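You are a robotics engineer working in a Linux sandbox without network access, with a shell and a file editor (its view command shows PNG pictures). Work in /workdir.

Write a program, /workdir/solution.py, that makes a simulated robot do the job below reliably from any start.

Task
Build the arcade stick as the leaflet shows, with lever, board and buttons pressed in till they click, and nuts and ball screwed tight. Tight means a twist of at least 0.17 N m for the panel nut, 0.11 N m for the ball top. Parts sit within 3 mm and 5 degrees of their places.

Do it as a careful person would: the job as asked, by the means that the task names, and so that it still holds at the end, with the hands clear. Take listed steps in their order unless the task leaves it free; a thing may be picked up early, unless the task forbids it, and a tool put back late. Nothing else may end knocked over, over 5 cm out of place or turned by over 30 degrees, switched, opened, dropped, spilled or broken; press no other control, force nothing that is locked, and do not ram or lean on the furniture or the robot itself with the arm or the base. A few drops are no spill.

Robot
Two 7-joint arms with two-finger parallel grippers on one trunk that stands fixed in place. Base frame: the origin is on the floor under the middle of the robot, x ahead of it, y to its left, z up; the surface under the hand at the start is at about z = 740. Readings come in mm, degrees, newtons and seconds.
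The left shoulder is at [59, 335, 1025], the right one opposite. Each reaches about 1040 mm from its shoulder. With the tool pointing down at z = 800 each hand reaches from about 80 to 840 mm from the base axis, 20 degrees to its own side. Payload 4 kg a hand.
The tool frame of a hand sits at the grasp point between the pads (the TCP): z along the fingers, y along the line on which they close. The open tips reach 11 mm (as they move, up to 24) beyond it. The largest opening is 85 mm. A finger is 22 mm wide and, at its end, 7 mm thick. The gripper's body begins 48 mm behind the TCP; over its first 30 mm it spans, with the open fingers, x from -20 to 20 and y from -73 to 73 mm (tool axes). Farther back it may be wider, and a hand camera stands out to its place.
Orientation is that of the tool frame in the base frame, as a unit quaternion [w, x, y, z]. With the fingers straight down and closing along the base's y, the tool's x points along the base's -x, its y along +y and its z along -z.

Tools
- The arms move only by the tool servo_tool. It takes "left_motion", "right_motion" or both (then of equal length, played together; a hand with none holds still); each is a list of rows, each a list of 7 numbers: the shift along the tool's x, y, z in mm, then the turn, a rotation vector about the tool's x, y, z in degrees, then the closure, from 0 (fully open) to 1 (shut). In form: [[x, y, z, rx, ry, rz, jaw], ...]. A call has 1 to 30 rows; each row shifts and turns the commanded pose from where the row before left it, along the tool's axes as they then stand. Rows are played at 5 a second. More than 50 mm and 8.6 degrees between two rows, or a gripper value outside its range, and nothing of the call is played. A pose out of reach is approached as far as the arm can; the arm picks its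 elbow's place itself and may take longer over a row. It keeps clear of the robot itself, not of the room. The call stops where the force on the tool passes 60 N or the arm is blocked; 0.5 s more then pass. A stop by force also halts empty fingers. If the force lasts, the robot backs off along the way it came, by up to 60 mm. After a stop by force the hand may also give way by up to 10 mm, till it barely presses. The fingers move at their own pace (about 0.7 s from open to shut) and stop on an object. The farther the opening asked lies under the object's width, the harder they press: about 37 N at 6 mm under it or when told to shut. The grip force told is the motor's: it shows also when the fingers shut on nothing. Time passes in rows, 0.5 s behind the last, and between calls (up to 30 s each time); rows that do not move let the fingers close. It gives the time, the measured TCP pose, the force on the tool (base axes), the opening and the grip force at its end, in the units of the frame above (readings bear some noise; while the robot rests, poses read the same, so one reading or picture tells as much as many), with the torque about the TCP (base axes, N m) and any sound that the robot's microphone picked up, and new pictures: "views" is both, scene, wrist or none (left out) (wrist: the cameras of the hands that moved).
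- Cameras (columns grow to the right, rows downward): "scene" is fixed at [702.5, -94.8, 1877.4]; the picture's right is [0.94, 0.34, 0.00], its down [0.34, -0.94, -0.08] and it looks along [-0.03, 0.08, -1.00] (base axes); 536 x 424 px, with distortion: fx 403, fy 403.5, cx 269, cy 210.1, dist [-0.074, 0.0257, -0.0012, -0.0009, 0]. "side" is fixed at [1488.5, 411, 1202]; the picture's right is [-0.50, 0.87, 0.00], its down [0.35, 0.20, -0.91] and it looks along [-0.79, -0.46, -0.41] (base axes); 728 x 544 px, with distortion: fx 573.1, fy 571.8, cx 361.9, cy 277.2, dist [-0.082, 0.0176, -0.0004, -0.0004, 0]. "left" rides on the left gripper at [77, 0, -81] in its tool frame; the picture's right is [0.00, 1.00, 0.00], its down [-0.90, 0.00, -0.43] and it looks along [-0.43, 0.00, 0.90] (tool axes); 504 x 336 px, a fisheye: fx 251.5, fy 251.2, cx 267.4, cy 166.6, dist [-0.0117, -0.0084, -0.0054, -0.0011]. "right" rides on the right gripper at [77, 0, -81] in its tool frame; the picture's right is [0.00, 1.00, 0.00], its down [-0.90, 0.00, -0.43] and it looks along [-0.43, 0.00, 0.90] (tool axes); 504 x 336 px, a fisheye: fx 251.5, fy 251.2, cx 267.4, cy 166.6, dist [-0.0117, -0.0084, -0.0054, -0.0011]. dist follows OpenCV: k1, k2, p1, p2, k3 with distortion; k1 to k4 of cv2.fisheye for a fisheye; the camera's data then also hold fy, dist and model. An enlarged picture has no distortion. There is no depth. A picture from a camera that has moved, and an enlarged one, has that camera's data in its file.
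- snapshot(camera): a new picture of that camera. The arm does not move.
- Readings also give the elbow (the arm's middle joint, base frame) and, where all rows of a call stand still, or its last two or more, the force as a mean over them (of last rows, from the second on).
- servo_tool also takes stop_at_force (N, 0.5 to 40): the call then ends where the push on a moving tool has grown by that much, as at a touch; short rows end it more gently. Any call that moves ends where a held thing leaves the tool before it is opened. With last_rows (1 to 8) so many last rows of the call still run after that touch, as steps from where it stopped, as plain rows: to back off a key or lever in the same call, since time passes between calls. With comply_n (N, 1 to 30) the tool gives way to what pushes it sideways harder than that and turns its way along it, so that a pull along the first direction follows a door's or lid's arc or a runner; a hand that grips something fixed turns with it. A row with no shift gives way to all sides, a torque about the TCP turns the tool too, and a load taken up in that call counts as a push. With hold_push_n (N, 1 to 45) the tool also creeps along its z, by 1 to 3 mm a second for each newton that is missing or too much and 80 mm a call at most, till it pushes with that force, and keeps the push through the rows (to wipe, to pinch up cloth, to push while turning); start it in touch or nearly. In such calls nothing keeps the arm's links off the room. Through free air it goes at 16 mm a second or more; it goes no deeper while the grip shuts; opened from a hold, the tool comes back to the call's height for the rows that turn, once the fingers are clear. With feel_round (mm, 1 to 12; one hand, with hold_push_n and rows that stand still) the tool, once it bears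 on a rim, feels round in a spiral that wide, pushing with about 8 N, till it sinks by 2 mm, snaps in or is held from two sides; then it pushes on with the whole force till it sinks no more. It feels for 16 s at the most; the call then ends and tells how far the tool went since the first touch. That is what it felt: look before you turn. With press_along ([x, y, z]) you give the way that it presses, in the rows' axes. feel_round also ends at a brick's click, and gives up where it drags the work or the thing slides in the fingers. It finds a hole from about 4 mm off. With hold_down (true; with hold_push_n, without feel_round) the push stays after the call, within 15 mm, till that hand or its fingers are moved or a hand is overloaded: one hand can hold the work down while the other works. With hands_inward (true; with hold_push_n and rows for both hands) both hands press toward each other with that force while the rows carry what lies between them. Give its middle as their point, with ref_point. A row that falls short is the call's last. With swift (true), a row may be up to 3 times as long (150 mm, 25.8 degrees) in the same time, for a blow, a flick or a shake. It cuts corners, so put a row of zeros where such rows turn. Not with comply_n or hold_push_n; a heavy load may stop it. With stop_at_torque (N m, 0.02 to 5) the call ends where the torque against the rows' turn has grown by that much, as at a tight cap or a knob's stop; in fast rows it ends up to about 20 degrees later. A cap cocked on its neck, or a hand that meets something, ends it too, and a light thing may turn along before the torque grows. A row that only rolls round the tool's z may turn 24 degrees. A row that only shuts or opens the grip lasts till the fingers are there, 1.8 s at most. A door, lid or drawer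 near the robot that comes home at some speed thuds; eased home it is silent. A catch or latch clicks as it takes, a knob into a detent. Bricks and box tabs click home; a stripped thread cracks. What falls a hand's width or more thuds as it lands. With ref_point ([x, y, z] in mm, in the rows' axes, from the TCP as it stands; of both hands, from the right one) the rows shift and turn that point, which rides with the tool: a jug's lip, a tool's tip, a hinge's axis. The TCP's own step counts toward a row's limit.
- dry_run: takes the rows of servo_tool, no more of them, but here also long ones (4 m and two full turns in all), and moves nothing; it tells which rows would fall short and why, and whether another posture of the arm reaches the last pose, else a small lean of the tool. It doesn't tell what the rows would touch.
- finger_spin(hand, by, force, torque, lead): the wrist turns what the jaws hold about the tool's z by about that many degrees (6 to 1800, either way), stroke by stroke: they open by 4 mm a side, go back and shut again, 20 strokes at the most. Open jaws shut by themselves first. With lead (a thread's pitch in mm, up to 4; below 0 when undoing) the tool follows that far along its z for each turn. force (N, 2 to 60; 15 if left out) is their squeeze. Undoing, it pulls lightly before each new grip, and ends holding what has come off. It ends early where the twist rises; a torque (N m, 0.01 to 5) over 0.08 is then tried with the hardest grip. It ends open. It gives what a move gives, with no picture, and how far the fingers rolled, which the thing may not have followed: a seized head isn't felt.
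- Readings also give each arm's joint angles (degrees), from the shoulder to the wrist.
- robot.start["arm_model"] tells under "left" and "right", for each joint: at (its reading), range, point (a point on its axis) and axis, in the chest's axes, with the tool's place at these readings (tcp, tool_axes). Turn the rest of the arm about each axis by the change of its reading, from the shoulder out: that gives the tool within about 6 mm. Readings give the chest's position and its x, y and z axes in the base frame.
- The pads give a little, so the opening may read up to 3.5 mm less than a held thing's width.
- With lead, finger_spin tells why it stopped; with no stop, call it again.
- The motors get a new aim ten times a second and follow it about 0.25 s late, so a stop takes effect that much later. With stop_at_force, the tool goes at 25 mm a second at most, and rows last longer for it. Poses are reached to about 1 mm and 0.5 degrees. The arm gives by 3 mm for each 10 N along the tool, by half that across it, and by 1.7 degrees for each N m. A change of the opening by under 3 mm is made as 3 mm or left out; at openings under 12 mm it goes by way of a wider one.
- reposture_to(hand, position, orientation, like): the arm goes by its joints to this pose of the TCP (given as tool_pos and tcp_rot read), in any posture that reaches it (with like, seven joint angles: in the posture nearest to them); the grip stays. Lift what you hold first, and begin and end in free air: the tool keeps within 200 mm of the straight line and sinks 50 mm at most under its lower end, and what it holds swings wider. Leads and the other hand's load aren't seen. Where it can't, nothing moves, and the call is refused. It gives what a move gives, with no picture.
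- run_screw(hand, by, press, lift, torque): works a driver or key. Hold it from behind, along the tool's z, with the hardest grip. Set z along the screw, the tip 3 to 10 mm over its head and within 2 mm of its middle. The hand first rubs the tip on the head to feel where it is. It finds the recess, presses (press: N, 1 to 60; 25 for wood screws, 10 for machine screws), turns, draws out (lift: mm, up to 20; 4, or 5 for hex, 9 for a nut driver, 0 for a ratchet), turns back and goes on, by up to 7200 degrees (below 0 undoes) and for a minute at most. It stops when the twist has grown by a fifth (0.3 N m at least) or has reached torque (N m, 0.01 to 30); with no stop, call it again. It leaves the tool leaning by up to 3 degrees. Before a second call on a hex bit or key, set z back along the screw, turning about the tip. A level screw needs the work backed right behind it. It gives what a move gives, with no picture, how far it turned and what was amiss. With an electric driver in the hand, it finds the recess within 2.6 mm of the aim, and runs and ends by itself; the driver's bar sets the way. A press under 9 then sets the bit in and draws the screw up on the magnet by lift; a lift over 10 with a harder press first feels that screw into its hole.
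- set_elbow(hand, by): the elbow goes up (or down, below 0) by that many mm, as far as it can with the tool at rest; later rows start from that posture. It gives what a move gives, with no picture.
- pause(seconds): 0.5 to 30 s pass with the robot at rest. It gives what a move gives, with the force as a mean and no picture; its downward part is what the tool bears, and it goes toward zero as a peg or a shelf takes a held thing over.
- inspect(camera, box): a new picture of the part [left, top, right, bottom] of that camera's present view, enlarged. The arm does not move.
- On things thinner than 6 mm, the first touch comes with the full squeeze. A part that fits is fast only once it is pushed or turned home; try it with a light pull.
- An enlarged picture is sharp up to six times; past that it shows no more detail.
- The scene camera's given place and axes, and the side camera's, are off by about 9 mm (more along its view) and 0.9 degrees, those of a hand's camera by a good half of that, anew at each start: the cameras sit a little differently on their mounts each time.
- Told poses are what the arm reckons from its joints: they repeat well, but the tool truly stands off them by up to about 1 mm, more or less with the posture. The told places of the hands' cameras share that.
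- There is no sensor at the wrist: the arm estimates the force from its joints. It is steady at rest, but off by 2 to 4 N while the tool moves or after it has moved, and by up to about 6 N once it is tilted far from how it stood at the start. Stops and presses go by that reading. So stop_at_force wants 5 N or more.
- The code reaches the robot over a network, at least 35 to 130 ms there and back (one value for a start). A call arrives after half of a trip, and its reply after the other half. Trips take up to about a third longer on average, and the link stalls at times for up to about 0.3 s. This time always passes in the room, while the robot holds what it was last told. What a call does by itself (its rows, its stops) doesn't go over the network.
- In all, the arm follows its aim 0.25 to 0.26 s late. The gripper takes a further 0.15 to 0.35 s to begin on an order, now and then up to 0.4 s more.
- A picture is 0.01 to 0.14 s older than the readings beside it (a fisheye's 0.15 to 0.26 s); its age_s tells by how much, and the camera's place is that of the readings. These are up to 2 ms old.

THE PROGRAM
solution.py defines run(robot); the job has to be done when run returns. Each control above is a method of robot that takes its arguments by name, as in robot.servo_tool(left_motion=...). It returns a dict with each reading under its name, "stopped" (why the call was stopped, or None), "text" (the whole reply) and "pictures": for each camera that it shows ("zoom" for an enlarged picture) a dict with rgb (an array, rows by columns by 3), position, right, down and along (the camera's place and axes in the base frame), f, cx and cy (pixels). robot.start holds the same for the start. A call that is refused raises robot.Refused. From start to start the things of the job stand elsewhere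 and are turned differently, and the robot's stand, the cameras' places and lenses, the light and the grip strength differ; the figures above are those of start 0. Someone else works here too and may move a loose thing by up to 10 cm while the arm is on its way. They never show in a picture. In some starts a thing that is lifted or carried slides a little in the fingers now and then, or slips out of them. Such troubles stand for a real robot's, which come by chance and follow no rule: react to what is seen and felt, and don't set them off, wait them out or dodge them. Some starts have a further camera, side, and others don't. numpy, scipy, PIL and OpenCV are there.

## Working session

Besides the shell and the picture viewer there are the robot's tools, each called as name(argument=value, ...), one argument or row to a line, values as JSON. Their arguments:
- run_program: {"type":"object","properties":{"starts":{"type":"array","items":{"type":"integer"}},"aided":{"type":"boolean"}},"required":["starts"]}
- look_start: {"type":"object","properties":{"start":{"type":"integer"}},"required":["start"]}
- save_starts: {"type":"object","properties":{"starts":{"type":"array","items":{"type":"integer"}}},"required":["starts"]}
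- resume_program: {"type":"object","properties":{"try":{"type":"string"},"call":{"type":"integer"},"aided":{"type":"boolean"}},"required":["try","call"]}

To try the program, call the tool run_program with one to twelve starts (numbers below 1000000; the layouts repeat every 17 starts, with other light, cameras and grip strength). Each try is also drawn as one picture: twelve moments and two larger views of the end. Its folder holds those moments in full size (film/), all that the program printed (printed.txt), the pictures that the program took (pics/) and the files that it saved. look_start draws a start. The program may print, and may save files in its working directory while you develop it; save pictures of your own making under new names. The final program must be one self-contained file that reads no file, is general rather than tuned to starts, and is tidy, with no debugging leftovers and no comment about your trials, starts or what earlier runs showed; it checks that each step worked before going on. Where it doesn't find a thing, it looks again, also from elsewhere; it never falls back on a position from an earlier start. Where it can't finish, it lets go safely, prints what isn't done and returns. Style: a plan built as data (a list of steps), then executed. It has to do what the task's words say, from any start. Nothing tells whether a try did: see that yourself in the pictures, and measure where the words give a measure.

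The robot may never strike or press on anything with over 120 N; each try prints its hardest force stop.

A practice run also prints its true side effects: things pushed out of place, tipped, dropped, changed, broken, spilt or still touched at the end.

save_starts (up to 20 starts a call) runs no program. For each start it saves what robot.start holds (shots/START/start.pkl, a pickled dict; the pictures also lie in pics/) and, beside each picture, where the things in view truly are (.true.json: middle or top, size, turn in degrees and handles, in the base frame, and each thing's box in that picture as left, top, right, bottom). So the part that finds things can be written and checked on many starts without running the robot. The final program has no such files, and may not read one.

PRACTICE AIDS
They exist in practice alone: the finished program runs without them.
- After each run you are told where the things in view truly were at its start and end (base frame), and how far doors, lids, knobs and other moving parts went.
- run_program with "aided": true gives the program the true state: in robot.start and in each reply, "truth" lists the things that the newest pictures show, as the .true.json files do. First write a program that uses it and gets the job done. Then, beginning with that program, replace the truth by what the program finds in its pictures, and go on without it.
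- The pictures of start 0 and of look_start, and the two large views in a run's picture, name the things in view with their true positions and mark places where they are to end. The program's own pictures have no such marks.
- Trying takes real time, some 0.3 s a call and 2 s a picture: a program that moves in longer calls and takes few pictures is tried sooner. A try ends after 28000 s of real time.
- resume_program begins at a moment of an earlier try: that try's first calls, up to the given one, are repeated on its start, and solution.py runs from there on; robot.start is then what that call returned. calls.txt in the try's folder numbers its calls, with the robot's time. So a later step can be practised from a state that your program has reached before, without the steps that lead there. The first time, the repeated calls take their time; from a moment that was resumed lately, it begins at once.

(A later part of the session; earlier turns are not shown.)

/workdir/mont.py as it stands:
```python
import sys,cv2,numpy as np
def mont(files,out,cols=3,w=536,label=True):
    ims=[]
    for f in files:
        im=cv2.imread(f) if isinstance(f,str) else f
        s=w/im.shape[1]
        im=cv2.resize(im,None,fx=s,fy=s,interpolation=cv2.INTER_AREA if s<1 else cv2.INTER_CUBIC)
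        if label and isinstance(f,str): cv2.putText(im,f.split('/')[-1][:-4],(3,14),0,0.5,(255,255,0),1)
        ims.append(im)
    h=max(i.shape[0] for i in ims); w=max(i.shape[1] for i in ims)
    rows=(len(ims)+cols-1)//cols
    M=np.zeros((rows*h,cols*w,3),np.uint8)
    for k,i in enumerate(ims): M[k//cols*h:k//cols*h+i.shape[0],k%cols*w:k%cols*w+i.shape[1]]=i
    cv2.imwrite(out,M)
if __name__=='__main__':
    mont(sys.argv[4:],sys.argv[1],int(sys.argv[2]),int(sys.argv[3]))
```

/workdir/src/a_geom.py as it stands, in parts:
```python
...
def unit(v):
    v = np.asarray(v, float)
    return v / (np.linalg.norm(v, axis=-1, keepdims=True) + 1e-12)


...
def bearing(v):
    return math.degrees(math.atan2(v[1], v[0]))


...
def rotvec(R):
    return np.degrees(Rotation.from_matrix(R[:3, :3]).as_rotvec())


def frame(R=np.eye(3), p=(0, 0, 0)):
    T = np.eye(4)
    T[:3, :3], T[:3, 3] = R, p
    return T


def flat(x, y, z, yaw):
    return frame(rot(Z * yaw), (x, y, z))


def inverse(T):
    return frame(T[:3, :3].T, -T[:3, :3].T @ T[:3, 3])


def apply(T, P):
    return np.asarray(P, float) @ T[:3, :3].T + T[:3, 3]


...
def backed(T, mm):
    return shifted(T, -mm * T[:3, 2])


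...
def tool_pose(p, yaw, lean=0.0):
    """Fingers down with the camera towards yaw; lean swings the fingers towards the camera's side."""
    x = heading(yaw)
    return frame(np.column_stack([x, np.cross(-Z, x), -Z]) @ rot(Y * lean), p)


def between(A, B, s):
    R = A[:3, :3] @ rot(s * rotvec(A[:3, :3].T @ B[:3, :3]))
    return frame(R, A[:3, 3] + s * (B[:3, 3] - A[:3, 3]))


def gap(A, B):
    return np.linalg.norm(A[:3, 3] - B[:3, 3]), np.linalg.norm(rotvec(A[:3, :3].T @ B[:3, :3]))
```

```bash
cd /workdir; cat > src/b_kin.py <<'EOF'


# ---------------------------------------------------------------- arm kinematics

class Kinematics:
    """One arm as a chain of axes, from the model that the robot tells at the start."""

    def __init__(self, model, chest):
        self.zero = np.array(model["at"], float)
        self.low, self.high = np.array(model["range"], float).T
        self.points = apply(chest, model["point"])
        self.axes = unit(model["axis"]) @ chest[:3, :3].T
        u, _, vt = np.linalg.svd(np.array(model["tool_axes"], float).T)
        self.home = chest @ frame(u @ vt, model["tcp"])
        self.cross = np.array([np.cross(np.eye(3), a) for a in self.axes])
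        self.square = self.cross @ self.cross

    def chain(self, Q):
        """Tool poses, joint points and joint axes for a batch of postures."""
        a = np.radians(np.atleast_2d(Q) - self.zero)[..., None, None]
        steps = np.eye(3) + np.sin(a) * self.cross + (1 - np.cos(a)) * self.square
        n = len(a)
        R, p = np.tile(np.eye(3), (n, 1, 1)), np.zeros((n, 3))
        points, axes = np.empty((n, 7, 3)), np.empty((n, 7, 3))
        for j in range(7):
            points[:, j], axes[:, j] = R @ self.points[j] + p, R @ self.axes[j]
            R = R @ steps[:, j]
            p = points[:, j] - R @ self.points[j]
        T = np.tile(np.eye(4), (n, 1, 1))
        T[:, :3, :3], T[:, :3, 3] = R @ self.home[:3, :3], R @ self.home[:3, 3] + p
        return T, points, axes

    def solve(self, goals, seeds, rounds=30, margin=4.0):
        """Damped least squares from each seed; gives the postures and which of them reach their goal."""
        Q = np.array(np.atleast_2d(seeds), float)
        goals = np.broadcast_to(goals, (len(Q), 4, 4))
        miss = np.full(len(Q), np.inf)
        for _ in range(rounds):
            live = np.flatnonzero(miss > 0.2)
            if not len(live):
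                break
            T, points, axes = self.chain(Q[live])
            turn = Rotation.from_matrix(goals[live, :3, :3] @ T[:, :3, :3].transpose(0, 2, 1)).as_rotvec()
            error = np.hstack([goals[live, :3, 3] - T[:, :3, 3], 250 * turn])
            miss[live] = np.linalg.norm(error, axis=1)
            J = np.concatenate([np.cross(axes, T[:, None, :3, 3] - points), 250 * axes], 2)
            damping = (20 + 8 * miss[live])[:, None, None] * np.eye(6)
            step = np.degrees(J @ np.linalg.solve(J.transpose(0, 2, 1) @ J + damping, error[..., None]))[..., 0]
            step /= np.maximum(1, np.abs(step).max(1, keepdims=True) / 25)
            Q[live] = np.clip(Q[live] + step, self.low + margin, self.high - margin)
        return Q, miss < 1.0
EOF
cat > tmp/reach.py <<'EOF'
exec(open('src/a_geom.py').read());exec(open('src/b_kin.py').read())
import pickle,json,glob,time
E=pickle.load(open('tmp/easels.pkl','rb'))
def spheres(K,Q):
    T,p,a=K.chain(Q); S=[];Rr=[]
    def seg(A,B,r,n):
        for s in np.linspace(0,1,n): S.append(A+(B-A)*s);Rr.append(r)
    seg(p[:,1],p[:,3],46,14); seg(p[:,3]-a[:,3]*22,p[:,3]+a[:,3]*22,50,2); seg(p[:,3],p[:,5],42,11); seg(p[:,5]-a[:,5]*18,p[:,5]+a[:,5]*18,42,2)
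    seg(p[:,5],T[:,:3,3]-110*T[:,:3,2],42,8)
    for q,r in [((77,0,-81),28),((55,0,-100),28),((0,55,-55),22),((0,-55,-55),22),((0,0,-65),22),((0,50,-20),12),((0,-50,-20),12)]:
        S.append(T[:,:3,3]+T[:,:3,:3]@np.array(q,float));Rr.append(r)
    return np.stack(S,1),np.array(Rr)
def easel_d(P,e):
    L=apply(inverse(flat(e[0],e[1],741,e[2])),P); t=np.radians(29.7)
    v=L@np.array([0,-np.sin(t),np.cos(t)]); n=L@np.array([0,np.cos(t),np.sin(t)])
    d1=np.sqrt(np.maximum(abs(L[...,0])-210,0)**2+np.maximum(np.maximum(v-305,-v),0)**2+n**2)
    d2=np.sqrt(np.maximum(abs(L[...,0])-200,0)**2+np.maximum(np.maximum(n,-L[...,1]-190),0)**2+np.maximum(L[...,2]-200,0)**2)
    return np.minimum(d1,d2)
rng=np.random.default_rng(0)
for s in range(17):
    d=pickle.load(open(f'shots/{s}/start.pkl','rb'))
    th={t['name']:t for f in glob.glob(f'shots/{s}/pics/*.true.json') for t in json.load(open(f))['things']}
    for nm,z in (('lever unit',772),('encoder board',750)):
        c=np.array(th[nm]['centre']);c[2]=z
        line=f'{s} {nm[:5]} {c} yaw {th[nm]["yaw"]}'
        for h in ('right','left'):
            K=Kinematics(d['arm_model'][h],frame(p=d['chest position']))
            az0=bearing(c-K.points[1])
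            G=[];info=[]
            for lean in range(10,76,5):
                for da in range(-50,51,10):
                    for k in range(12):
                        G.append(backed(tool_pose(c,az0+da,lean),12));info.append((lean,da))
            G=np.array(G);n=len(G)
            seeds=np.zeros((n,7));seeds[:]=[-az0 if h=='left' else az0,70,0,50,0,30,160]
            sw=rng.uniform(-120,120,n);seeds[:,2]=sw;seeds[:,4]=rng.uniform(-120,120,n);seeds[:,6]=rng.uniform(-170,170,n)
            Q,ok=K.solve(G,seeds,50,2)
            if not ok.any(): line+=f' | {h} none';continue
            S,r=spheres(K,Q[ok]);info=np.array(info)[ok]
            ce=(easel_d(S,E[s])-r).min(1);ct=(S[...,2]-740-r).min(1)
            cl=np.minimum(ce,ct+15)
            b=np.argmax(np.minimum(cl,40)-info[:,0]*.2)
            line+=f' | {h} minlean {info[:,0].min()} best {info[b]} easel {ce[b]:.0f} table {ct[b]:.0f}'
        print(line,flush=True)
EOF
time python3 tmp/reach.py
```

```text
0 lever [ 810. -151.  772.] yaw 115.0 | right minlean 10 best [ 10 -40] easel 45 table 52 | left minlean 30 best [ 30 -10] easel 58 table 48
0 encod [1046. -307.  750.] yaw 132.0 | right minlean 55 best [ 65 -20] easel -11 table 12 | left none
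1 lever [ 965. -228.  772.] yaw -14.0 | right minlean 35 best [ 55 -40] easel -6 table 38 | left none
1 encod [754. -62. 750.] yaw 43.0 | right minlean 10 best [ 10 -50] easel 45 table 30 | left minlean 15 best [ 15 -30] easel 63 table 29
2 lever [919. -91. 772.] yaw 108.0 | right minlean 30 best [ 45 -40] easel -0 table 43 | left minlean 45 best [ 45 -10] easel 17 table 43
2 encod [967.   6. 750.] yaw 20.0 | right minlean 50 best [ 55 -20] easel 31 table 16 | left minlean 50 best [50  0] easel 71 table 19
3 lever [ 901. -247.  772.] yaw -49.0 | right minlean 25 best [ 30 -40] easel 21 table 48 | left minlean 70 best [70  0] easel -3 table 31
3 encod [1009. -222.  750.] yaw 85.0 | right minlean 45 best [ 50 -20] easel 37 table 19 | left none
4 lever [ 947. -170.  772.] yaw -63.0 | right minlean 35 best [ 40 -30] easel 2 table 45 | left minlean 70 best [70  0] easel -12 table 31
4 encod [963.  10. 750.] yaw 147.0 | right minlean 50 best [ 50 -10] easel 62 table 19 | left minlean 45 best [45  0] easel 95 table 21
5 lever [ 975. -155.  772.] yaw -25.0 | right minlean 40 best [ 40 -10] easel 55 table 45 | left none
5 encod [ 849. -128.  750.] yaw -126.0 | right minlean 15 best [ 15 -10] easel 67 table 29 | left minlean 35 best [35  0] easel 78 table 24
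6 lever [ 850. -121.  772.] yaw 168.0 | right minlean 20 best [ 20 -30] easel 61 table 50 | left minlean 35 best [ 35 -10] easel 70 table 46
6 encod [1010. -129.  750.] yaw -170.0 | right minlean 50 best [50  0] easel 38 table 19 | left none
7 lever [ 995. -142.  772.] yaw -3.0 | right minlean 45 best [ 45 -10] easel 62 table 43 | left none
7 encod [824. -82. 750.] yaw -150.0 | right minlean 15 best [ 15 -30] easel 58 table 29 | left minlean 25 best [ 25 -10] easel 72 table 27
8 lever [ 952. -101.  772.] yaw 109.0 | right minlean 40 best [ 40 -20] easel 54 table 45 | left minlean 55 best [55  0] easel 52 table 38
8 encod [774. -42. 750.] yaw 169.0 | right minlean 10 best [ 10 -40] easel 53 table 30 | left minlean 15 best [ 15 -20] easel 82 table 29
9 lever [1002. -206.  772.] yaw -41.0 | right minlean 45 best [60 30] easel 3 table 36 | left none
9 encod [ 894. -123.  750.] yaw 158.0 | right minlean 25 best [ 25 -20] easel -11 table 27 | left minlean 45 best [ 60 -30] easel -15 table 14
10 lever [ 863. -154.  772.] yaw 27.0 | right minlean 20 best [ 30 -50] easel 40 table 48 | left minlean 40 best [ 40 -10] easel 44 table 41
10 encod [1013. -212.  750.] yaw 164.0 | right minlean 45 best [ 55 -20] easel 7 table 16 | left none
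11 lever [1028.  -59.  772.] yaw -163.0 | right minlean 60 best [ 65 -10] easel 66 table 34 | left none
11 encod [890. -39. 750.] yaw 87.0 | right minlean 30 best [ 30 -20] easel 79 table 26 | left minlean 35 best [35  0] easel 98 table 24
12 lever [1002. -364.  772.] yaw 142.0 | right minlean 45 best [ 45 -20] easel 4 table 43 | left none
12 encod [ 777. -255.  750.] yaw -118.0 | right minlean 10 best [10 50] easel 35 table 30 | left minlean 40 best [ 40 -10] easel 39 table 23
13 lever [ 967. -178.  772.] yaw 62.0 | right minlean 35 best [ 40 -20] easel 59 table 45 | left none
13 encod [ 818. -142.  750.] yaw 2.0 | right minlean 10 best [ 10 -30] easel 52 table 30 | left minlean 30 best [ 30 -10] easel 64 table 26
14 lever [1060. -278.  772.] yaw 134.0 | right minlean 60 best [ 60 -10] easel -20 table 36 | left none
14 encod [ 985. -148.  750.] yaw -60.0 | right minlean 45 best [ 45 -10] easel 38 table 21 | left none
15 lever [866. -32. 772.] yaw 37.0 | right minlean 25 best [ 25 -20] easel 80 table 49 | left minlean 30 best [ 30 -20] easel 99 table 48
15 encod [1004.   19.  750.] yaw 9.0 | right minlean 65 best [ 65 -10] easel 38 table 12 | left minlean 60 best [60 10] easel 117 table 14
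16 lever [ 970. -353.  772.] yaw 69.0 | right minlean 35 best [ 45 -30] easel -22 table 43 | left none
16 encod [ 543. -188.  750.] yaw 104.0 | right minlean 10 best [ 10 -50] easel 62 table 30 | left minlean 10 best [ 10 -50] easel 63 table 30
real	0m34.664s
user	0m34.540s
sys	0m0.187s
```

```bash
cd /workdir; cat > dev0.py <<'EOF'
exec(open('/workdir/src/a_geom.py').read());exec(open('/workdir/src/b_kin.py').read())
class D:
    def __init__(s,robot):
        s.robot=robot; s.r=robot.start; s.jaw={'left':0,'right':0}
    def pose(s,h):
        q=s.r[h+'_tcp_rot']; return frame(Rotation.from_quat([*q[1:],q[0]]).as_matrix(),s.r[h+'_tool_pos'])
    def call(s,name,**k):
        r=getattr(s.robot,name)(**k)
        if 'left_tool_pos' in r or 'right_tool_pos' in r: s.r={**s.r,**r}
        return r
    def show(s,h,tag=''):
        r=s.r;print(tag,'t',r['t'],r[h+'_tool_pos'],r[h+'_tcp_rot'],'F',r[h+'_ft_force'],'w',r[h+'_width'],r[h+'_joint angles'],r[h+'_elbow'],r['stopped'])
    def rows(s,h,T,step=30,deg=7):
        A=s.pose(h);d,a=gap(A,T);n=max(1,math.ceil(max(d/step,a/deg)));P=[between(A,T,i/n) for i in range(n+1)]
        return [[*map(float,(M:=inverse(a)@b)[:3,3]),*map(float,rotvec(M)),s.jaw[h]] for a,b in zip(P,P[1:])]
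    def go(s,h,T,step=30,**k):
        rows=s.rows(h,T,step)
        for i in range(0,len(rows),30): r=s.call('servo_tool',**{h+'_motion':rows[i:i+30]},**k)
        s.show(h,'go err %.2f %.2f'%gap(s.pose(h),T));return r
    def grip(s,h,j):
        s.jaw[h]=j;return s.call('servo_tool',**{h+'_motion':[[0]*6+[j]]})
EOF
cat > solution.py <<'EOF'
exec(open('/workdir/dev0.py').read())
def run(robot):
    d=D(robot);h='right'
    d.show(h)
    r=d.go(h,tool_pose([500,-250,1100],180));print(r['text'])
    d.grip(h,1)
    d.go(h,tool_pose([640,-290,1000],180))
    r=d.go(h,tool_pose([640,-330,870],180))
    r=d.go(h,tool_pose([640,-330,820],180),step=4,stop_at_force=5,views='both');print(r['text'])
    d.go(h,tool_pose([640,-290,1000],180))
    d.go(h,tool_pose([500,-290,1100],180))
    print(robot.dry_run(right_motion=[[0,-300,0,0,0,0,1]])['text'])
    print(robot.dry_run(right_motion=[[-500,0,0,0,0,0,1]])['text'])
    d.go(h,tool_pose([400,-600,1100],180))
    d.go(h,tool_pose([380,-600,900],200,-20),views='wrist')
    d.call('inspect',camera='right',box=[200,100,504,336])
    d.go(h,tool_pose([650,-650,900],270,-30),views='wrist')
    r=d.call('set_elbow',hand=h,by=-100);print(r['text'])
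    d.go(h,tool_pose([600,-650,950],270,-30),views='both')
EOF
```

```text
(no output)
```

run_program(
  starts=[16],
)

```text
start 16: the program ran to its end; ended at 19 s after 15 calls; force stops 0; side effects: none; picture: runs/004_start16/film.png
truly, at the start (base frame, mm): arcade stick case middle [648.0, -48.0, 773.0], turned 178.0 degrees; top panel middle [974.0, -136.0, 754.0], turned -173.0 degrees; shaft sleeve middle [611.0, -182.0, 760.0], turned 28.0 degrees; dust cover middle [311.0, 36.0, 746.0], turned 136.0 degrees; lever unit middle [970.0, -353.0, 766.0], turned 69.0 degrees; encoder board middle [543.0, -188.0, 746.0], turned 104.0 degrees; arcade button middle [357.0, -69.0, 757.0], turned 112.0 degrees; arcade button middle [433.0, -169.0, 757.0], turned -21.0 degrees; arcade button middle [458.0, -3.0, 757.0], turned 120.0 degrees; arcade button middle [289.0, -32.0, 757.0], turned -126.0 degrees; arcade button middle [250.0, -115.0, 757.0], turned 124.0 degrees; arcade button middle [641.0, 118.0, 757.0], turned -11.0 degrees; arcade button middle [285.0, -186.0, 757.0], turned -14.0 degrees; arcade button middle [319.0, -304.0, 757.0], turned -52.0 degrees; small button middle [464.0, -95.0, 753.0], turned -55.0 degrees; small button middle [783.0, -191.0, 753.0], turned -24.0 degrees
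truly, at the end (base frame, mm): arcade stick case middle [648.0, -48.0, 773.0], turned 178.0 degrees; top panel middle [974.0, -136.0, 754.0], turned -173.0 degrees; shaft sleeve middle [611.0, -182.0, 760.0], turned 28.0 degrees; dust cover middle [311.0, 36.0, 746.0], turned 136.0 degrees; lever unit middle [970.0, -353.0, 766.0], turned 69.0 degrees; encoder board middle [543.0, -188.0, 746.0], turned 104.0 degrees; arcade button middle [357.0, -69.0, 757.0], turned 112.0 degrees; arcade button middle [433.0, -169.0, 757.0], turned -21.0 degrees; arcade button middle [458.0, -3.0, 757.0], turned 120.0 degrees; arcade button middle [289.0, -32.0, 757.0], turned -126.0 degrees; arcade button middle [250.0, -115.0, 757.0], turned 124.0 degrees; arcade button middle [641.0, 118.0, 757.0], turned -11.0 degrees; arcade button middle [285.0, -186.0, 757.0], turned -14.0 degrees; arcade button middle [319.0, -304.0, 757.0], turned -52.0 degrees; small button middle [464.0, -95.0, 753.0], turned -55.0 degrees; small button middle [783.0, -191.0, 753.0], turned -24.0 degrees
[-0.14, -0.02, 0.03]
right_width: 0.0
right_grip_force: 28.3
right_joint angles: [-22.4, 54.5, -49.0, 70.6, 40.6, 71.6, 154.2]
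right_elbow: [371.1, -467.0, 1272.9]
right joints allow a turn about the tool's z of: [360.0, -30.0]
chest position: [0.3, -0.0, 1024.8]
chest axes: [[1.0, 0.0, 0.0], [0.0, 1.0, 0.0], [0.0, 0.0, 1.0]]
stopped in row 2 (right hand): the force on the tool changed by as much as was asked; the commanded pose now lies on the row's line, as far along as the tool got
go err 0.41 0.16 t 9.5 [640.2, -290.2, 1000.3] [0.0, 0.001, 1.0, -0.001] F [-0.3, -0.6, -0.3] w 0.0 [-16.0, 48.0, -50.9, 55.9, 35.3, 89.3, 155.9] [355.1, -422.8, 1310.0] None
go err 1.19 0.38 t 11.2 [500.2, -291.1, 1099.6] [-0.001, 0.001, 1.0, 0.003] F [0.6, -0.2, 0.1] w 0.0 [-30.3, 27.4, -59.2, 73.9, 23.0, 91.0, 154.6] [218.8, -432.9, 1401.0] None
every row is in reach
right hand would fall short: row 1 (row 1: joint 6, 7 at its end (1 is at the shoulder); short by 318.0 mm and 0.0 degrees; no clear posture reaches the last pose from here)
go err 1.71 0.16 t 14.1 [399.9, -599.9, 1101.7] [-0.001, 0.0, 1.0, 0.001] F [0.4, 2.3, 0.6] w 0.0 [-79.7, 46.7, -98.3, 74.8, 48.4, 106.4, 175.4] [101.0, -628.9, 1317.9] None
go err 0.97 0.20 t 16.1 [380.6, -600.3, 899.3] [0.172, -0.172, 0.97, 0.029] F [2.0, -1.6, 2.7] w 0.0 [-90.4, 91.5, -124.0, 112.4, 79.1, 101.7, 175.6] [42.1, -750.9, 1019.1] None
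go err 264.95 68.29 t 17.3 [389.6, -601.1, 899.1] [0.172, -0.191, 0.966, 0.033] F [-2.7, -0.7, 0.8] w 0.0 [-81.0, 100.3, -137.0, 110.9, 85.0, 117.3, 175.2] [109.1, -741.9, 954.0] None
t: 18.2
left_tool_pos: [452.0, 84.8, 1091.7]
left_tcp_rot: [0.0, 0.0, 1.0, 0.0]
left_ft_force: [0.3, 1.0, -2.8]
left_torque: [-0.06, 0.17, 0.17]
left_width: 85.1
left_grip_force: 0.1
left_joint angles: [19.0, 22.1, -20.2, 72.0, 7.5, 87.2, 141.8]
left_elbow: [209.0, 285.1, 1416.2]
right_tool_pos: [389.5, -601.2, 899.5]
right_tcp_rot: [0.171, -0.19, 0.966, 0.032]
right_ft_force: [-2.7, -0.6, 0.8]
right_torque: [-0.05, -0.36, 0.05]
right_width: 0.0
right_grip_force: 28.4
right_joint angles: [-81.0, 100.2, -137.0, 110.9, 85.0, 117.3, 175.2]
right_elbow: [109.1, -741.9, 954.0]
right hand out of reach, approached as far as the arm can: row 1
chest position: [0.3, -0.0, 1024.8]
chest axes: [[1.0, 0.0, 0.0], [0.0, 1.0, 0.0], [0.0, 0.0, 1.0]]
go err 220.68 68.40 t 19.2 [390.6, -600.8, 900.7] [0.171, -0.19, 0.966, 0.033] F [-1.9, -1.0, 0.1] w 0.0 [-80.9, 100.0, -137.0, 110.7, 84.9, 117.3, 175.1] [110.1, -741.9, 956.2] None
```

```bash
cd /workdir; head -60 runs/004_start16/printed.txt; cat runs/004_start16/calls.txt | cut -c1-200; ls runs/004_start16/pics/*.png
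```

```text
 t 0.0 [520.6, -327.8, 1004.4] [-0.001, 0.001, 1.0, 0.0] F [0.1, -0.3, 0.3] w 85.1 [-33.9, 33.7, -57.5, 84.3, 28.6, 77.7, 154.6] [245.0, -464.9, 1378.0] None
go err 0.37 0.23 t 1.6 [500.1, -249.7, 1100.2] [0.0, 0.002, 1.0, 0.0] F [0.1, -2.4, -0.2] w 85.1 [-24.0, 28.3, -59.2, 72.8, 24.1, 91.7, 148.7] [233.9, -417.2, 1398.0] None
t: 1.6
left_tool_pos: [452.0, 84.7, 1091.6]
left_tcp_rot: [0.0, 0.0, 1.0, 0.0]
left_ft_force: [0.3, -0.4, -1.3]
left_torque: [0.05, -0.01, -0.01]
left_width: 85.1
left_grip_force: 0.1
left_joint angles: [19.1, 22.1, -20.2, 72.0, 7.5, 87.2, 141.8]
left_elbow: [208.9, 284.1, 1416.0]
right_tool_pos: [500.1, -249.7, 1100.2]
right_tcp_rot: [0.0, 0.002, 1.0, 0.0]
right_ft_force: [0.1, -2.4, -0.2]
right_torque: [0.36, 0.01, 0.16]
right_width: 85.1
right_grip_force: 0.1
right_joint angles: [-24.0, 28.3, -59.2, 72.8, 24.1, 91.7, 148.7]
right_elbow: [233.9, -417.2, 1398.0]
right joints allow a turn about the tool's z of: [350.0, -50.0]
chest position: [0.3, -0.0, 1024.8]
chest axes: [[1.0, 0.0, 0.0], [0.0, 1.0, 0.0], [0.0, 0.0, 1.0]]
go err 0.63 0.16 t 5.3 [640.6, -289.8, 1000.0] [-0.001, 0.001, 1.0, 0.0] F [-1.1, 0.2, -0.3] w 0.0 [-15.8, 48.1, -50.7, 55.6, 35.1, 89.4, 156.1] [356.0, -422.1, 1310.0] None
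go err 0.55 0.43 t 6.8 [640.1, -330.5, 870.2] [0.002, -0.003, 1.0, -0.001] F [-1.8, 0.8, 3.3] w 0.0 [-22.4, 54.6, -49.1, 70.4, 40.5, 71.9, 154.2] [371.1, -467.0, 1272.9] None
go err 49.40 0.50 t 7.9 [640.3, -330.3, 869.4] [0.003, -0.003, 1.0, -0.001] F [-0.5, 0.1, -1.1] w 0.0 [-22.4, 54.5, -49.0, 70.6, 40.6, 71.6, 154.2] [371.1, -467.0, 1272.9] stopped in row 2 (right hand): the force on the tool changed by as much as was asked; the commanded pose now lies on the row's line, as far along as the tool got
t: 7.9
left_tool_pos: [452.0, 84.7, 1091.7]
left_tcp_rot: [0.0, 0.0, 1.0, 0.0]
left_ft_force: [-0.2, 0.6, -1.9]
left_torque: [-0.03, -0.08, 0.01]
left_width: 85.1
left_grip_force: 0.0
left_joint angles: [19.1, 22.1, -20.2, 72.0, 7.5, 87.2, 141.8]
left_elbow: [209.0, 285.1, 1416.2]
right_tool_pos: [640.3, -330.3, 869.4]
right_tcp_rot: [0.003, -0.003, 1.0, -0.001]
right_ft_force: [-0.5, 0.1, -1.1]
right_torque: [-0.14, -0.02, 0.03]
right_width: 0.0
right_grip_force: 28.3
right_joint angles: [-22.4, 54.5, -49.0, 70.6, 40.6, 71.6, 154.2]
right_elbow: [371.1, -467.0, 1272.9]
right joints allow a turn about the tool's z of: [360.0, -30.0]
chest position: [0.3, -0.0, 1024.8]
chest axes: [[1.0, 0.0, 0.0], [0.0, 1.0, 0.0], [0.0, 0.0, 1.0]]
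stopped in row 2 (right hand): the force on the tool changed by as much as was asked; the commanded pose now lies on the row's line, as far along as the tool got
go err 0.41 0.16 t 9.5 [640.2, -290.2, 1000.3] [0.0, 0.001, 1.0, -0.001] F [-0.3, -0.6, -0.3] w 0.0 [-16.0, 48.0, -50.9, 55.9, 35.3, 89.3, 155.9] [355.1, -422.8, 1310.0] None
go err 1.19 0.38 t 11.2 [500.2, -291.1, 1099.6] [-0.001, 0.001, 1.0, 0.003] F [0.6, -0.2, 0.1] w 0.0 [-30.3, 27.4, -59.2, 73.9, 23.0, 91.0, 154.6] [218.8, -432.9, 1401.0] None
every row is in reach
right hand would fall short: row 1 (row 1: joint 6, 7 at its end (1 is at the shoulder); short by 318.0 mm and 0.0 degrees; no clear posture reaches the last pose from here)
go err 1.71 0.16 t 14.1 [399.9, -599.9, 1101.7] [-0.001, 0.0, 1.0, 0.001] F [0.4, 2.3, 0.6] w 0.0 [-79.7, 46.7, -98.3, 74.8, 48.4, 106.4, 175.4] [101.0, -628.9, 1317.9] None
go err 0.97 0.20 t 16.1 [380.6, -600.3, 899.3] [0.172, -0.172, 0.97, 0.029] F [2.0, -1.6, 2.7] w 0.0 [-90.4, 91.5, -124.0, 112.4, 79.1, 101.7, 175.6] [42.1, -750.9, 1019.1] None
go err 264.95 68.29 t 17.3 [389.6, -601.1, 899.1] [0.172, -0.191, 0.966, 0.033] F [-2.7, -0.7, 0.8] w 0.0 [-81.0, 100.3, -137.0, 110.9, 85.0, 117.3, 175.2] [109.1, -741.9, 954.0] None
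t: 18.2
left_tool_pos: [452.0, 84.8, 1091.7]
left_tcp_rot: [0.0, 0.0, 1.0, 0.0]
left_ft_force: [0.3, 1.0, -2.8]
left_torque: [-0.06, 0.17, 0.17]
left_width: 85.1
left_grip_force: 0.1
1 1.6 s servo_tool
2 3.4 s servo_tool
3 5.3 s servo_tool
4 6.8 s servo_tool
5 7.9 s servo_tool
6 9.5 s servo_tool
7 11.2 s servo_tool
8 11.3 s dry_run
9 11.4 s dry_run
10 14.1 s servo_tool
11 16.1 s servo_tool
12 16.2 s inspect
13 17.3 s servo_tool
14 18.2 s set_elbow
15 19.2 s servo_tool
runs/004_start16/pics/000_left.png
runs/004_start16/pics/000_right.png
runs/004_start16/pics/000_scene.png
runs/004_start16/pics/000_side.png
runs/004_start16/pics/006_right.png
runs/004_start16/pics/006_scene.png
runs/004_start16/pics/013_right.png
runs/004_start16/pics/014_zoom.png
runs/004_start16/pics/015_right.png
runs/004_start16/pics/017_right.png
runs/004_start16/pics/017_scene.png
```

View /workdir/runs/004_start16/film.png

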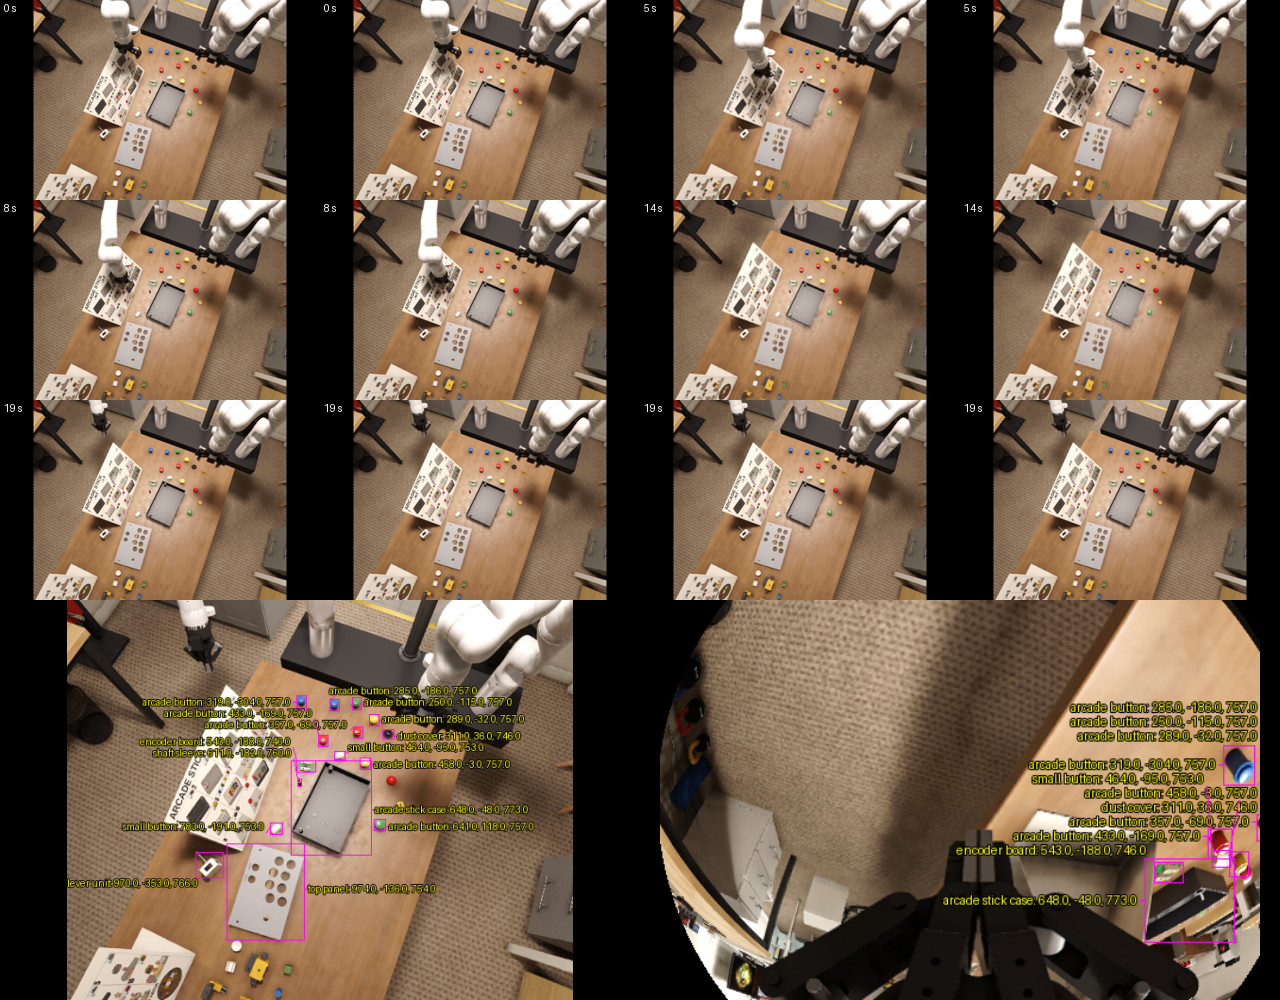

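```bash
cd /workdir; cat > solution.py <<'EOF'
exec(open('/workdir/dev0.py').read())
def run(robot):
    d=D(robot);h='right'
    d.go(h,tool_pose([500,-250,1100],180))
    d.grip(h,1)
    d.go(h,tool_pose([640,-290,1000],180))
    r=d.go(h,tool_pose([640,-330,890],180))
    for i in range(25):
        d.call('servo_tool',right_motion=[[0,0,2,0,0,0,1]]+[[0]*6+[1]]*3);d.show(h,i)
        if d.r['right_ft_force'][2]>12:break
    d.call('snapshot',camera='right')
    d.go(h,tool_pose([640,-290,1100],180))
    d.go(h,tool_pose([500,-290,1100],90))
    d.go(h,tool_pose([500,-290,1100],0))
    d.go(h,tool_pose([500,-290,1100],-90))
    d.go(h,tool_pose([500,-600,1100],-90))
    d.go(h,tool_pose([650,-680,900],-90,-25),views='wrist')
    d.go(h,tool_pose([350,-600,900],-130,-25),views='wrist')
    r=d.call('set_elbow',hand=h,by=-100);d.show(h,'elb')
    d.go(h,tool_pose([350,-600,950],-130,-25),views='both')
EOF
```

```text
(no output)
```

run_program(
  starts=[16],
)

```text
start 16: the program ran to its end; ended at 65 s after 39 calls; force stops 0; side effects: none; picture: runs/005_start16/film.png
truly, at the start (base frame, mm): arcade stick case middle [648.0, -48.0, 773.0], turned 178.0 degrees; top panel middle [974.0, -136.0, 754.0], turned -173.0 degrees; shaft sleeve middle [611.0, -182.0, 760.0], turned 28.0 degrees; dust cover middle [311.0, 36.0, 746.0], turned 136.0 degrees; lever unit middle [970.0, -353.0, 766.0], turned 69.0 degrees; encoder board middle [543.0, -188.0, 746.0], turned 104.0 degrees; arcade button middle [357.0, -69.0, 757.0], turned 112.0 degrees; arcade button middle [433.0, -169.0, 757.0], turned -21.0 degrees; arcade button middle [458.0, -3.0, 757.0], turned 120.0 degrees; arcade button middle [289.0, -32.0, 757.0], turned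 -126.0 degrees; arcade button middle [250.0, -115.0, 757.0], turned 124.0 degrees; arcade button middle [641.0, 118.0, 757.0], turned -11.0 degrees; arcade button middle [285.0, -186.0, 757.0], turned -14.0 degrees; arcade button middle [319.0, -304.0, 757.0], turned -52.0 degrees; small button middle [464.0, -95.0, 753.0], turned -55.0 degrees; small button middle [783.0, -191.0, 753.0], turned -24.0 degrees
truly, at the end (base frame, mm): arcade stick case middle [648.0, -48.0, 773.0], turned 178.0 degrees; top panel middle [974.0, -136.0, 754.0], turned -173.0 degrees; shaft sleeve middle [611.0, -182.0, 760.0], turned 28.0 degrees; dust cover middle [311.0, 36.0, 746.0], turned 136.0 degrees; lever unit middle [970.0, -353.0, 766.0], turned 69.0 degrees; encoder board middle [543.0, -188.0, 746.0], turned 104.0 degrees; arcade button middle [357.0, -69.0, 757.0], turned 112.0 degrees; arcade button middle [433.0, -169.0, 757.0], turned -21.0 degrees; arcade button middle [458.0, -3.0, 757.0], turned 120.0 degrees; arcade button middle [289.0, -32.0, 757.0], turned -126.0 degrees; arcade button middle [250.0, -115.0, 757.0], turned 124.0 degrees; arcade button middle [641.0, 118.0, 757.0], turned -11.0 degrees; arcade button middle [285.0, -186.0, 757.0], turned -14.0 degrees; arcade button middle [319.0, -304.0, 757.0], turned -52.0 degrees; small button middle [464.0, -95.0, 753.0], turned -55.0 degrees; small button middle [783.0, -191.0, 753.0], turned -24.0 degrees
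4, -0.004, 1.0, -0.005] F [-3.1, 1.0, 5.9] w 0.0 [-21.9, 55.6, -47.9, 71.7, 41.5, 69.5, 153.4] [377.1, -464.9, 1265.9] None
20 t 35.2 [641.0, -329.8, 849.9] [0.004, -0.004, 1.0, -0.005] F [-1.3, 0.7, 6.8] w 0.0 [-21.8, 55.7, -47.8, 71.8, 41.6, 69.3, 153.3] [377.9, -465.0, 1266.0] None
21 t 36.6 [640.2, -330.3, 847.2] [0.003, -0.004, 1.0, -0.005] F [0.1, 2.2, 5.3] w 0.0 [-21.9, 55.9, -47.7, 72.0, 41.6, 69.1, 153.3] [377.8, -466.0, 1264.8] None
22 t 38.0 [640.2, -329.9, 845.0] [0.003, -0.004, 1.0, -0.005] F [0.7, 1.1, 5.2] w 0.0 [-21.9, 56.0, -47.6, 72.2, 41.7, 68.7, 153.2] [379.0, -466.1, 1264.1] None
23 t 39.4 [640.6, -330.4, 843.2] [0.003, -0.003, 1.0, -0.004] F [-0.1, 1.7, 5.4] w 0.0 [-21.9, 56.1, -47.5, 72.2, 41.8, 68.5, 153.1] [378.9, -466.0, 1263.0] None
24 t 40.7 [641.0, -330.2, 841.1] [0.003, -0.003, 1.0, -0.004] F [-2.5, 2.2, 6.2] w 0.0 [-21.8, 56.3, -47.4, 72.3, 41.9, 68.3, 153.0] [379.8, -466.1, 1262.0] None
go err 2.10 0.46 t 43.3 [640.1, -292.1, 1100.0] [0.0, 0.0, 1.0, 0.004] F [-1.0, -1.1, 0.8] w 0.0 [-10.3, 46.4, -49.5, 36.3, 34.4, 106.0, 162.2] [355.0, -391.0, 1319.1] None
go err 0.75 0.34 t 46.5 [499.8, -290.7, 1099.8] [0.0, 0.709, 0.705, 0.001] F [1.1, 1.9, 0.0] w 0.0 [-19.7, 21.7, -37.9, 74.4, 13.1, 88.2, 73.0] [201.1, -386.8, 1417.0] None
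go err 0.95 0.43 t 49.6 [500.3, -289.1, 1100.1] [0.001, 1.0, 0.003, -0.002] F [-0.7, -0.3, 0.5] w 0.0 [-7.3, 19.1, -18.6, 74.5, 6.1, 87.6, -10.4] [194.0, -353.0, 1423.0] None
go err 0.30 0.11 t 52.8 [500.1, -290.2, 1099.8] [0.001, 0.707, -0.707, 0.0] F [1.0, -0.1, 0.7] w 0.0 [2.3, 17.9, -4.0, 75.1, 1.3, 87.1, -96.2] [188.9, -330.1, 1425.0] None
go err 1.62 0.11 t 55.6 [499.4, -601.2, 1099.1] [0.0, 0.707, -0.707, -0.001] F [-2.4, -0.4, -0.1] w 0.0 [-28.8, 28.8, 5.9, 58.5, -2.9, 93.0, -56.2] [235.0, -432.9, 1392.9] None
go err 62.72 5.96 t 57.7 [614.3, -660.9, 947.9] [0.118, -0.697, 0.698, 0.116] F [-0.9, -0.8, 3.6] w 0.0 [-38.1, 70.5, -0.5, 5.7, -16.1, 114.7, -57.6] [369.0, -579.0, 1165.2] None
go err 0.46 0.54 t 60.9 [349.8, -599.6, 900.1] [0.2, -0.41, 0.885, 0.092] F [-0.6, -0.9, 1.8] w 0.0 [-58.5, 27.7, 4.1, 106.1, -29.6, 60.0, -49.8] [157.9, -500.0, 1397.0] None
elb t 64.1 [350.4, -599.6, 899.9] [0.198, -0.412, 0.885, 0.092] F [-1.0, 1.3, 1.8] w 0.0 [-15.5, 49.2, 77.6, 107.6, -60.0, 93.4, -17.5] [368.0, -426.1, 1294.9] None
go err 0.60 0.33 t 65.1 [349.6, -600.2, 950.4] [0.194, -0.412, 0.886, 0.093] F [0.1, -0.7, -0.5] w 0.0 [-13.4, 44.7, 81.4, 103.3, -55.6, 97.5, -22.7] [350.1, -410.0, 1320.0] None
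```

```bash
cd /workdir; head -28 runs/005_start16/printed.txt | cut -c1-110; cd runs/005_start16/pics; ls *.png; python3 /workdir/mont.py /workdir/tmp/a.png 2 756 $(ls *_right.png | tail -n +2)
```

```text
go err 0.37 0.23 t 1.6 [500.1, -249.7, 1100.2] [0.0, 0.002, 1.0, 0.0] F [0.1, -2.4, -0.2] w 85.1 [-24.0, 28.3,
go err 0.63 0.16 t 5.3 [640.6, -289.8, 1000.0] [-0.001, 0.001, 1.0, 0.0] F [-1.1, 0.2, -0.3] w 0.0 [-15.8, 48.
go err 0.92 0.50 t 6.6 [640.8, -330.2, 890.4] [0.003, -0.003, 1.0, 0.001] F [-0.1, 1.7, 4.0] w 0.0 [-22.0, 52.
0 t 8.0 [640.5, -329.7, 888.6] [0.003, -0.004, 1.0, -0.002] F [-1.5, 1.6, 2.8] w 0.0 [-22.2, 53.4, -49.5, 69.0
1 t 9.3 [640.4, -330.1, 888.0] [0.003, -0.004, 1.0, -0.003] F [-0.1, 1.4, 5.1] w 0.0 [-22.2, 53.3, -49.4, 69.2
2 t 10.7 [640.6, -329.8, 886.6] [0.003, -0.004, 1.0, -0.004] F [-0.8, 2.2, 5.4] w 0.0 [-22.1, 53.4, -49.3, 69.
3 t 12.1 [640.7, -329.8, 885.4] [0.004, -0.005, 1.0, -0.007] F [-0.6, 3.9, 7.0] w 0.0 [-21.9, 53.3, -49.1, 69.
4 t 13.4 [640.4, -330.0, 881.1] [0.003, -0.003, 1.0, -0.003] F [-1.2, 2.6, 2.8] w 0.0 [-22.1, 53.7, -49.1, 69.
5 t 14.8 [640.2, -330.1, 878.7] [0.003, -0.003, 1.0, -0.003] F [-0.9, 1.7, 4.4] w 0.0 [-22.1, 53.9, -49.0, 69.
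6 t 16.2 [640.2, -329.9, 877.6] [0.003, -0.003, 1.0, -0.004] F [-1.5, 1.0, 4.5] w 0.0 [-22.1, 53.9, -49.0, 70.
7 t 17.5 [640.8, -330.6, 875.2] [0.003, -0.003, 1.0, -0.004] F [-3.4, 3.2, 3.8] w 0.0 [-22.1, 54.1, -48.9, 70.
8 t 18.9 [640.9, -330.6, 873.4] [0.003, -0.003, 1.0, -0.004] F [-2.0, 3.8, 5.4] w 0.0 [-22.1, 54.2, -48.8, 70.
9 t 20.2 [640.9, -330.1, 871.8] [0.003, -0.003, 1.0, -0.004] F [-1.3, 3.1, 5.5] w 0.0 [-22.0, 54.3, -48.7, 70.
10 t 21.6 [640.5, -329.9, 869.4] [0.003, -0.003, 1.0, -0.004] F [-1.8, 2.6, 6.2] w 0.0 [-22.1, 54.4, -48.6, 70
11 t 23.0 [640.7, -329.6, 867.8] [0.003, -0.003, 1.0, -0.004] F [-1.8, 2.5, 5.4] w 0.0 [-22.0, 54.5, -48.6, 70
12 t 24.3 [640.9, -329.7, 866.0] [0.004, -0.004, 1.0, -0.005] F [-2.6, 3.2, 5.8] w 0.0 [-21.9, 54.7, -48.4, 70
13 t 25.7 [640.2, -330.6, 862.8] [0.003, -0.003, 1.0, -0.004] F [-0.5, 1.4, 3.5] w 0.0 [-22.1, 54.9, -48.4, 71
14 t 27.1 [640.2, -330.4, 861.9] [0.003, -0.003, 1.0, -0.004] F [-1.2, 2.5, 5.5] w 0.0 [-22.1, 54.9, -48.3, 71
15 t 28.4 [640.1, -330.1, 859.3] [0.003, -0.003, 1.0, -0.004] F [-1.3, 1.4, 5.8] w 0.0 [-22.1, 55.1, -48.2, 71
16 t 29.8 [640.1, -330.0, 857.0] [0.003, -0.004, 1.0, -0.004] F [-1.3, 1.1, 4.7] w 0.0 [-22.0, 55.2, -48.2, 71
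17 t 31.1 [640.5, -330.1, 854.9] [0.004, -0.004, 1.0, -0.004] F [-0.2, 1.4, 5.6] w 0.0 [-22.0, 55.3, -48.1, 71
18 t 32.5 [640.2, -329.7, 853.1] [0.003, -0.004, 1.0, -0.004] F [-2.7, 1.0, 6.8] w 0.0 [-21.9, 55.5, -48.0, 71
19 t 33.9 [640.5, -329.8, 851.3] [0.004, -0.004, 1.0, -0.005] F [-3.1, 1.0, 5.9] w 0.0 [-21.9, 55.6, -47.9, 71
20 t 35.2 [641.0, -329.8, 849.9] [0.004, -0.004, 1.0, -0.005] F [-1.3, 0.7, 6.8] w 0.0 [-21.8, 55.7, -47.8, 71
21 t 36.6 [640.2, -330.3, 847.2] [0.003, -0.004, 1.0, -0.005] F [0.1, 2.2, 5.3] w 0.0 [-21.9, 55.9, -47.7, 72.
22 t 38.0 [640.2, -329.9, 845.0] [0.003, -0.004, 1.0, -0.005] F [0.7, 1.1, 5.2] w 0.0 [-21.9, 56.0, -47.6, 72.
23 t 39.4 [640.6, -330.4, 843.2] [0.003, -0.003, 1.0, -0.004] F [-0.1, 1.7, 5.4] w 0.0 [-21.9, 56.1, -47.5, 72
24 t 40.7 [641.0, -330.2, 841.1] [0.003, -0.003, 1.0, -0.004] F [-2.5, 2.2, 6.2] w 0.0 [-21.8, 56.3, -47.4, 72
000_left.png
000_right.png
000_scene.png
000_side.png
037_right.png
046_right.png
047_right.png
050_right.png
050_scene.png
```

View /workdir/tmp/a.png

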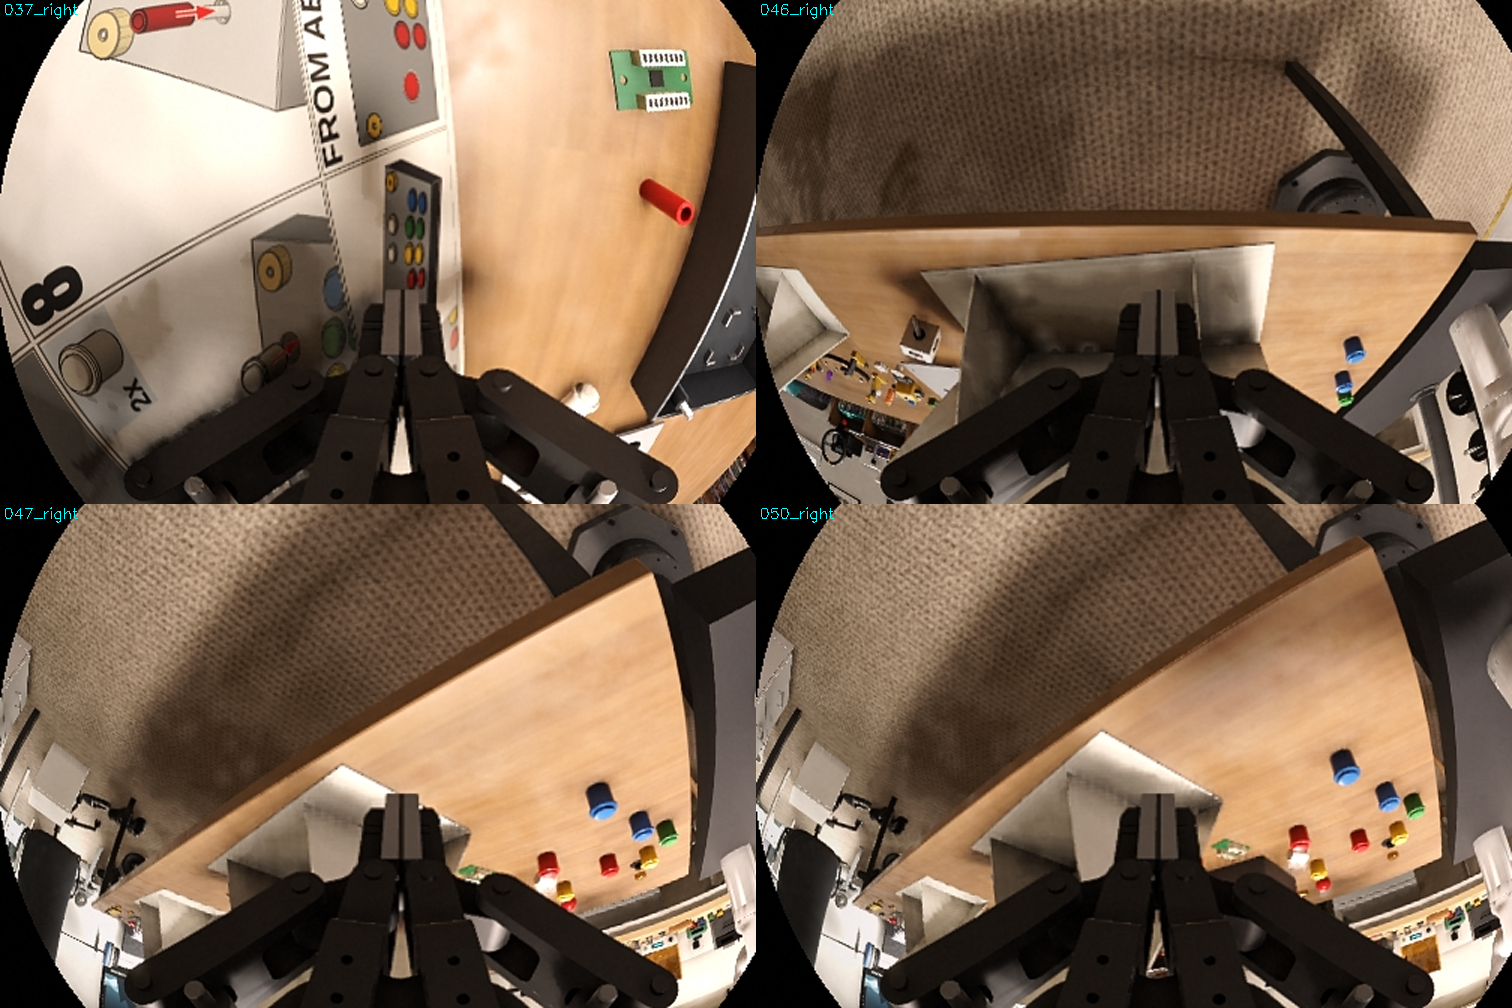

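```bash
cd /workdir; python3 -c "
import cv2,numpy as np
from mont import mont
a=cv2.imread('runs/005_start16/pics/000_scene.png')[60:330,20:300];b=cv2.imread('runs/005_start16/pics/050_scene.png')[60:330,20:300]
mont([a,b,cv2.absdiff(a,b)],'tmp/a.png',3,600)"
```

```text
(no output)
```

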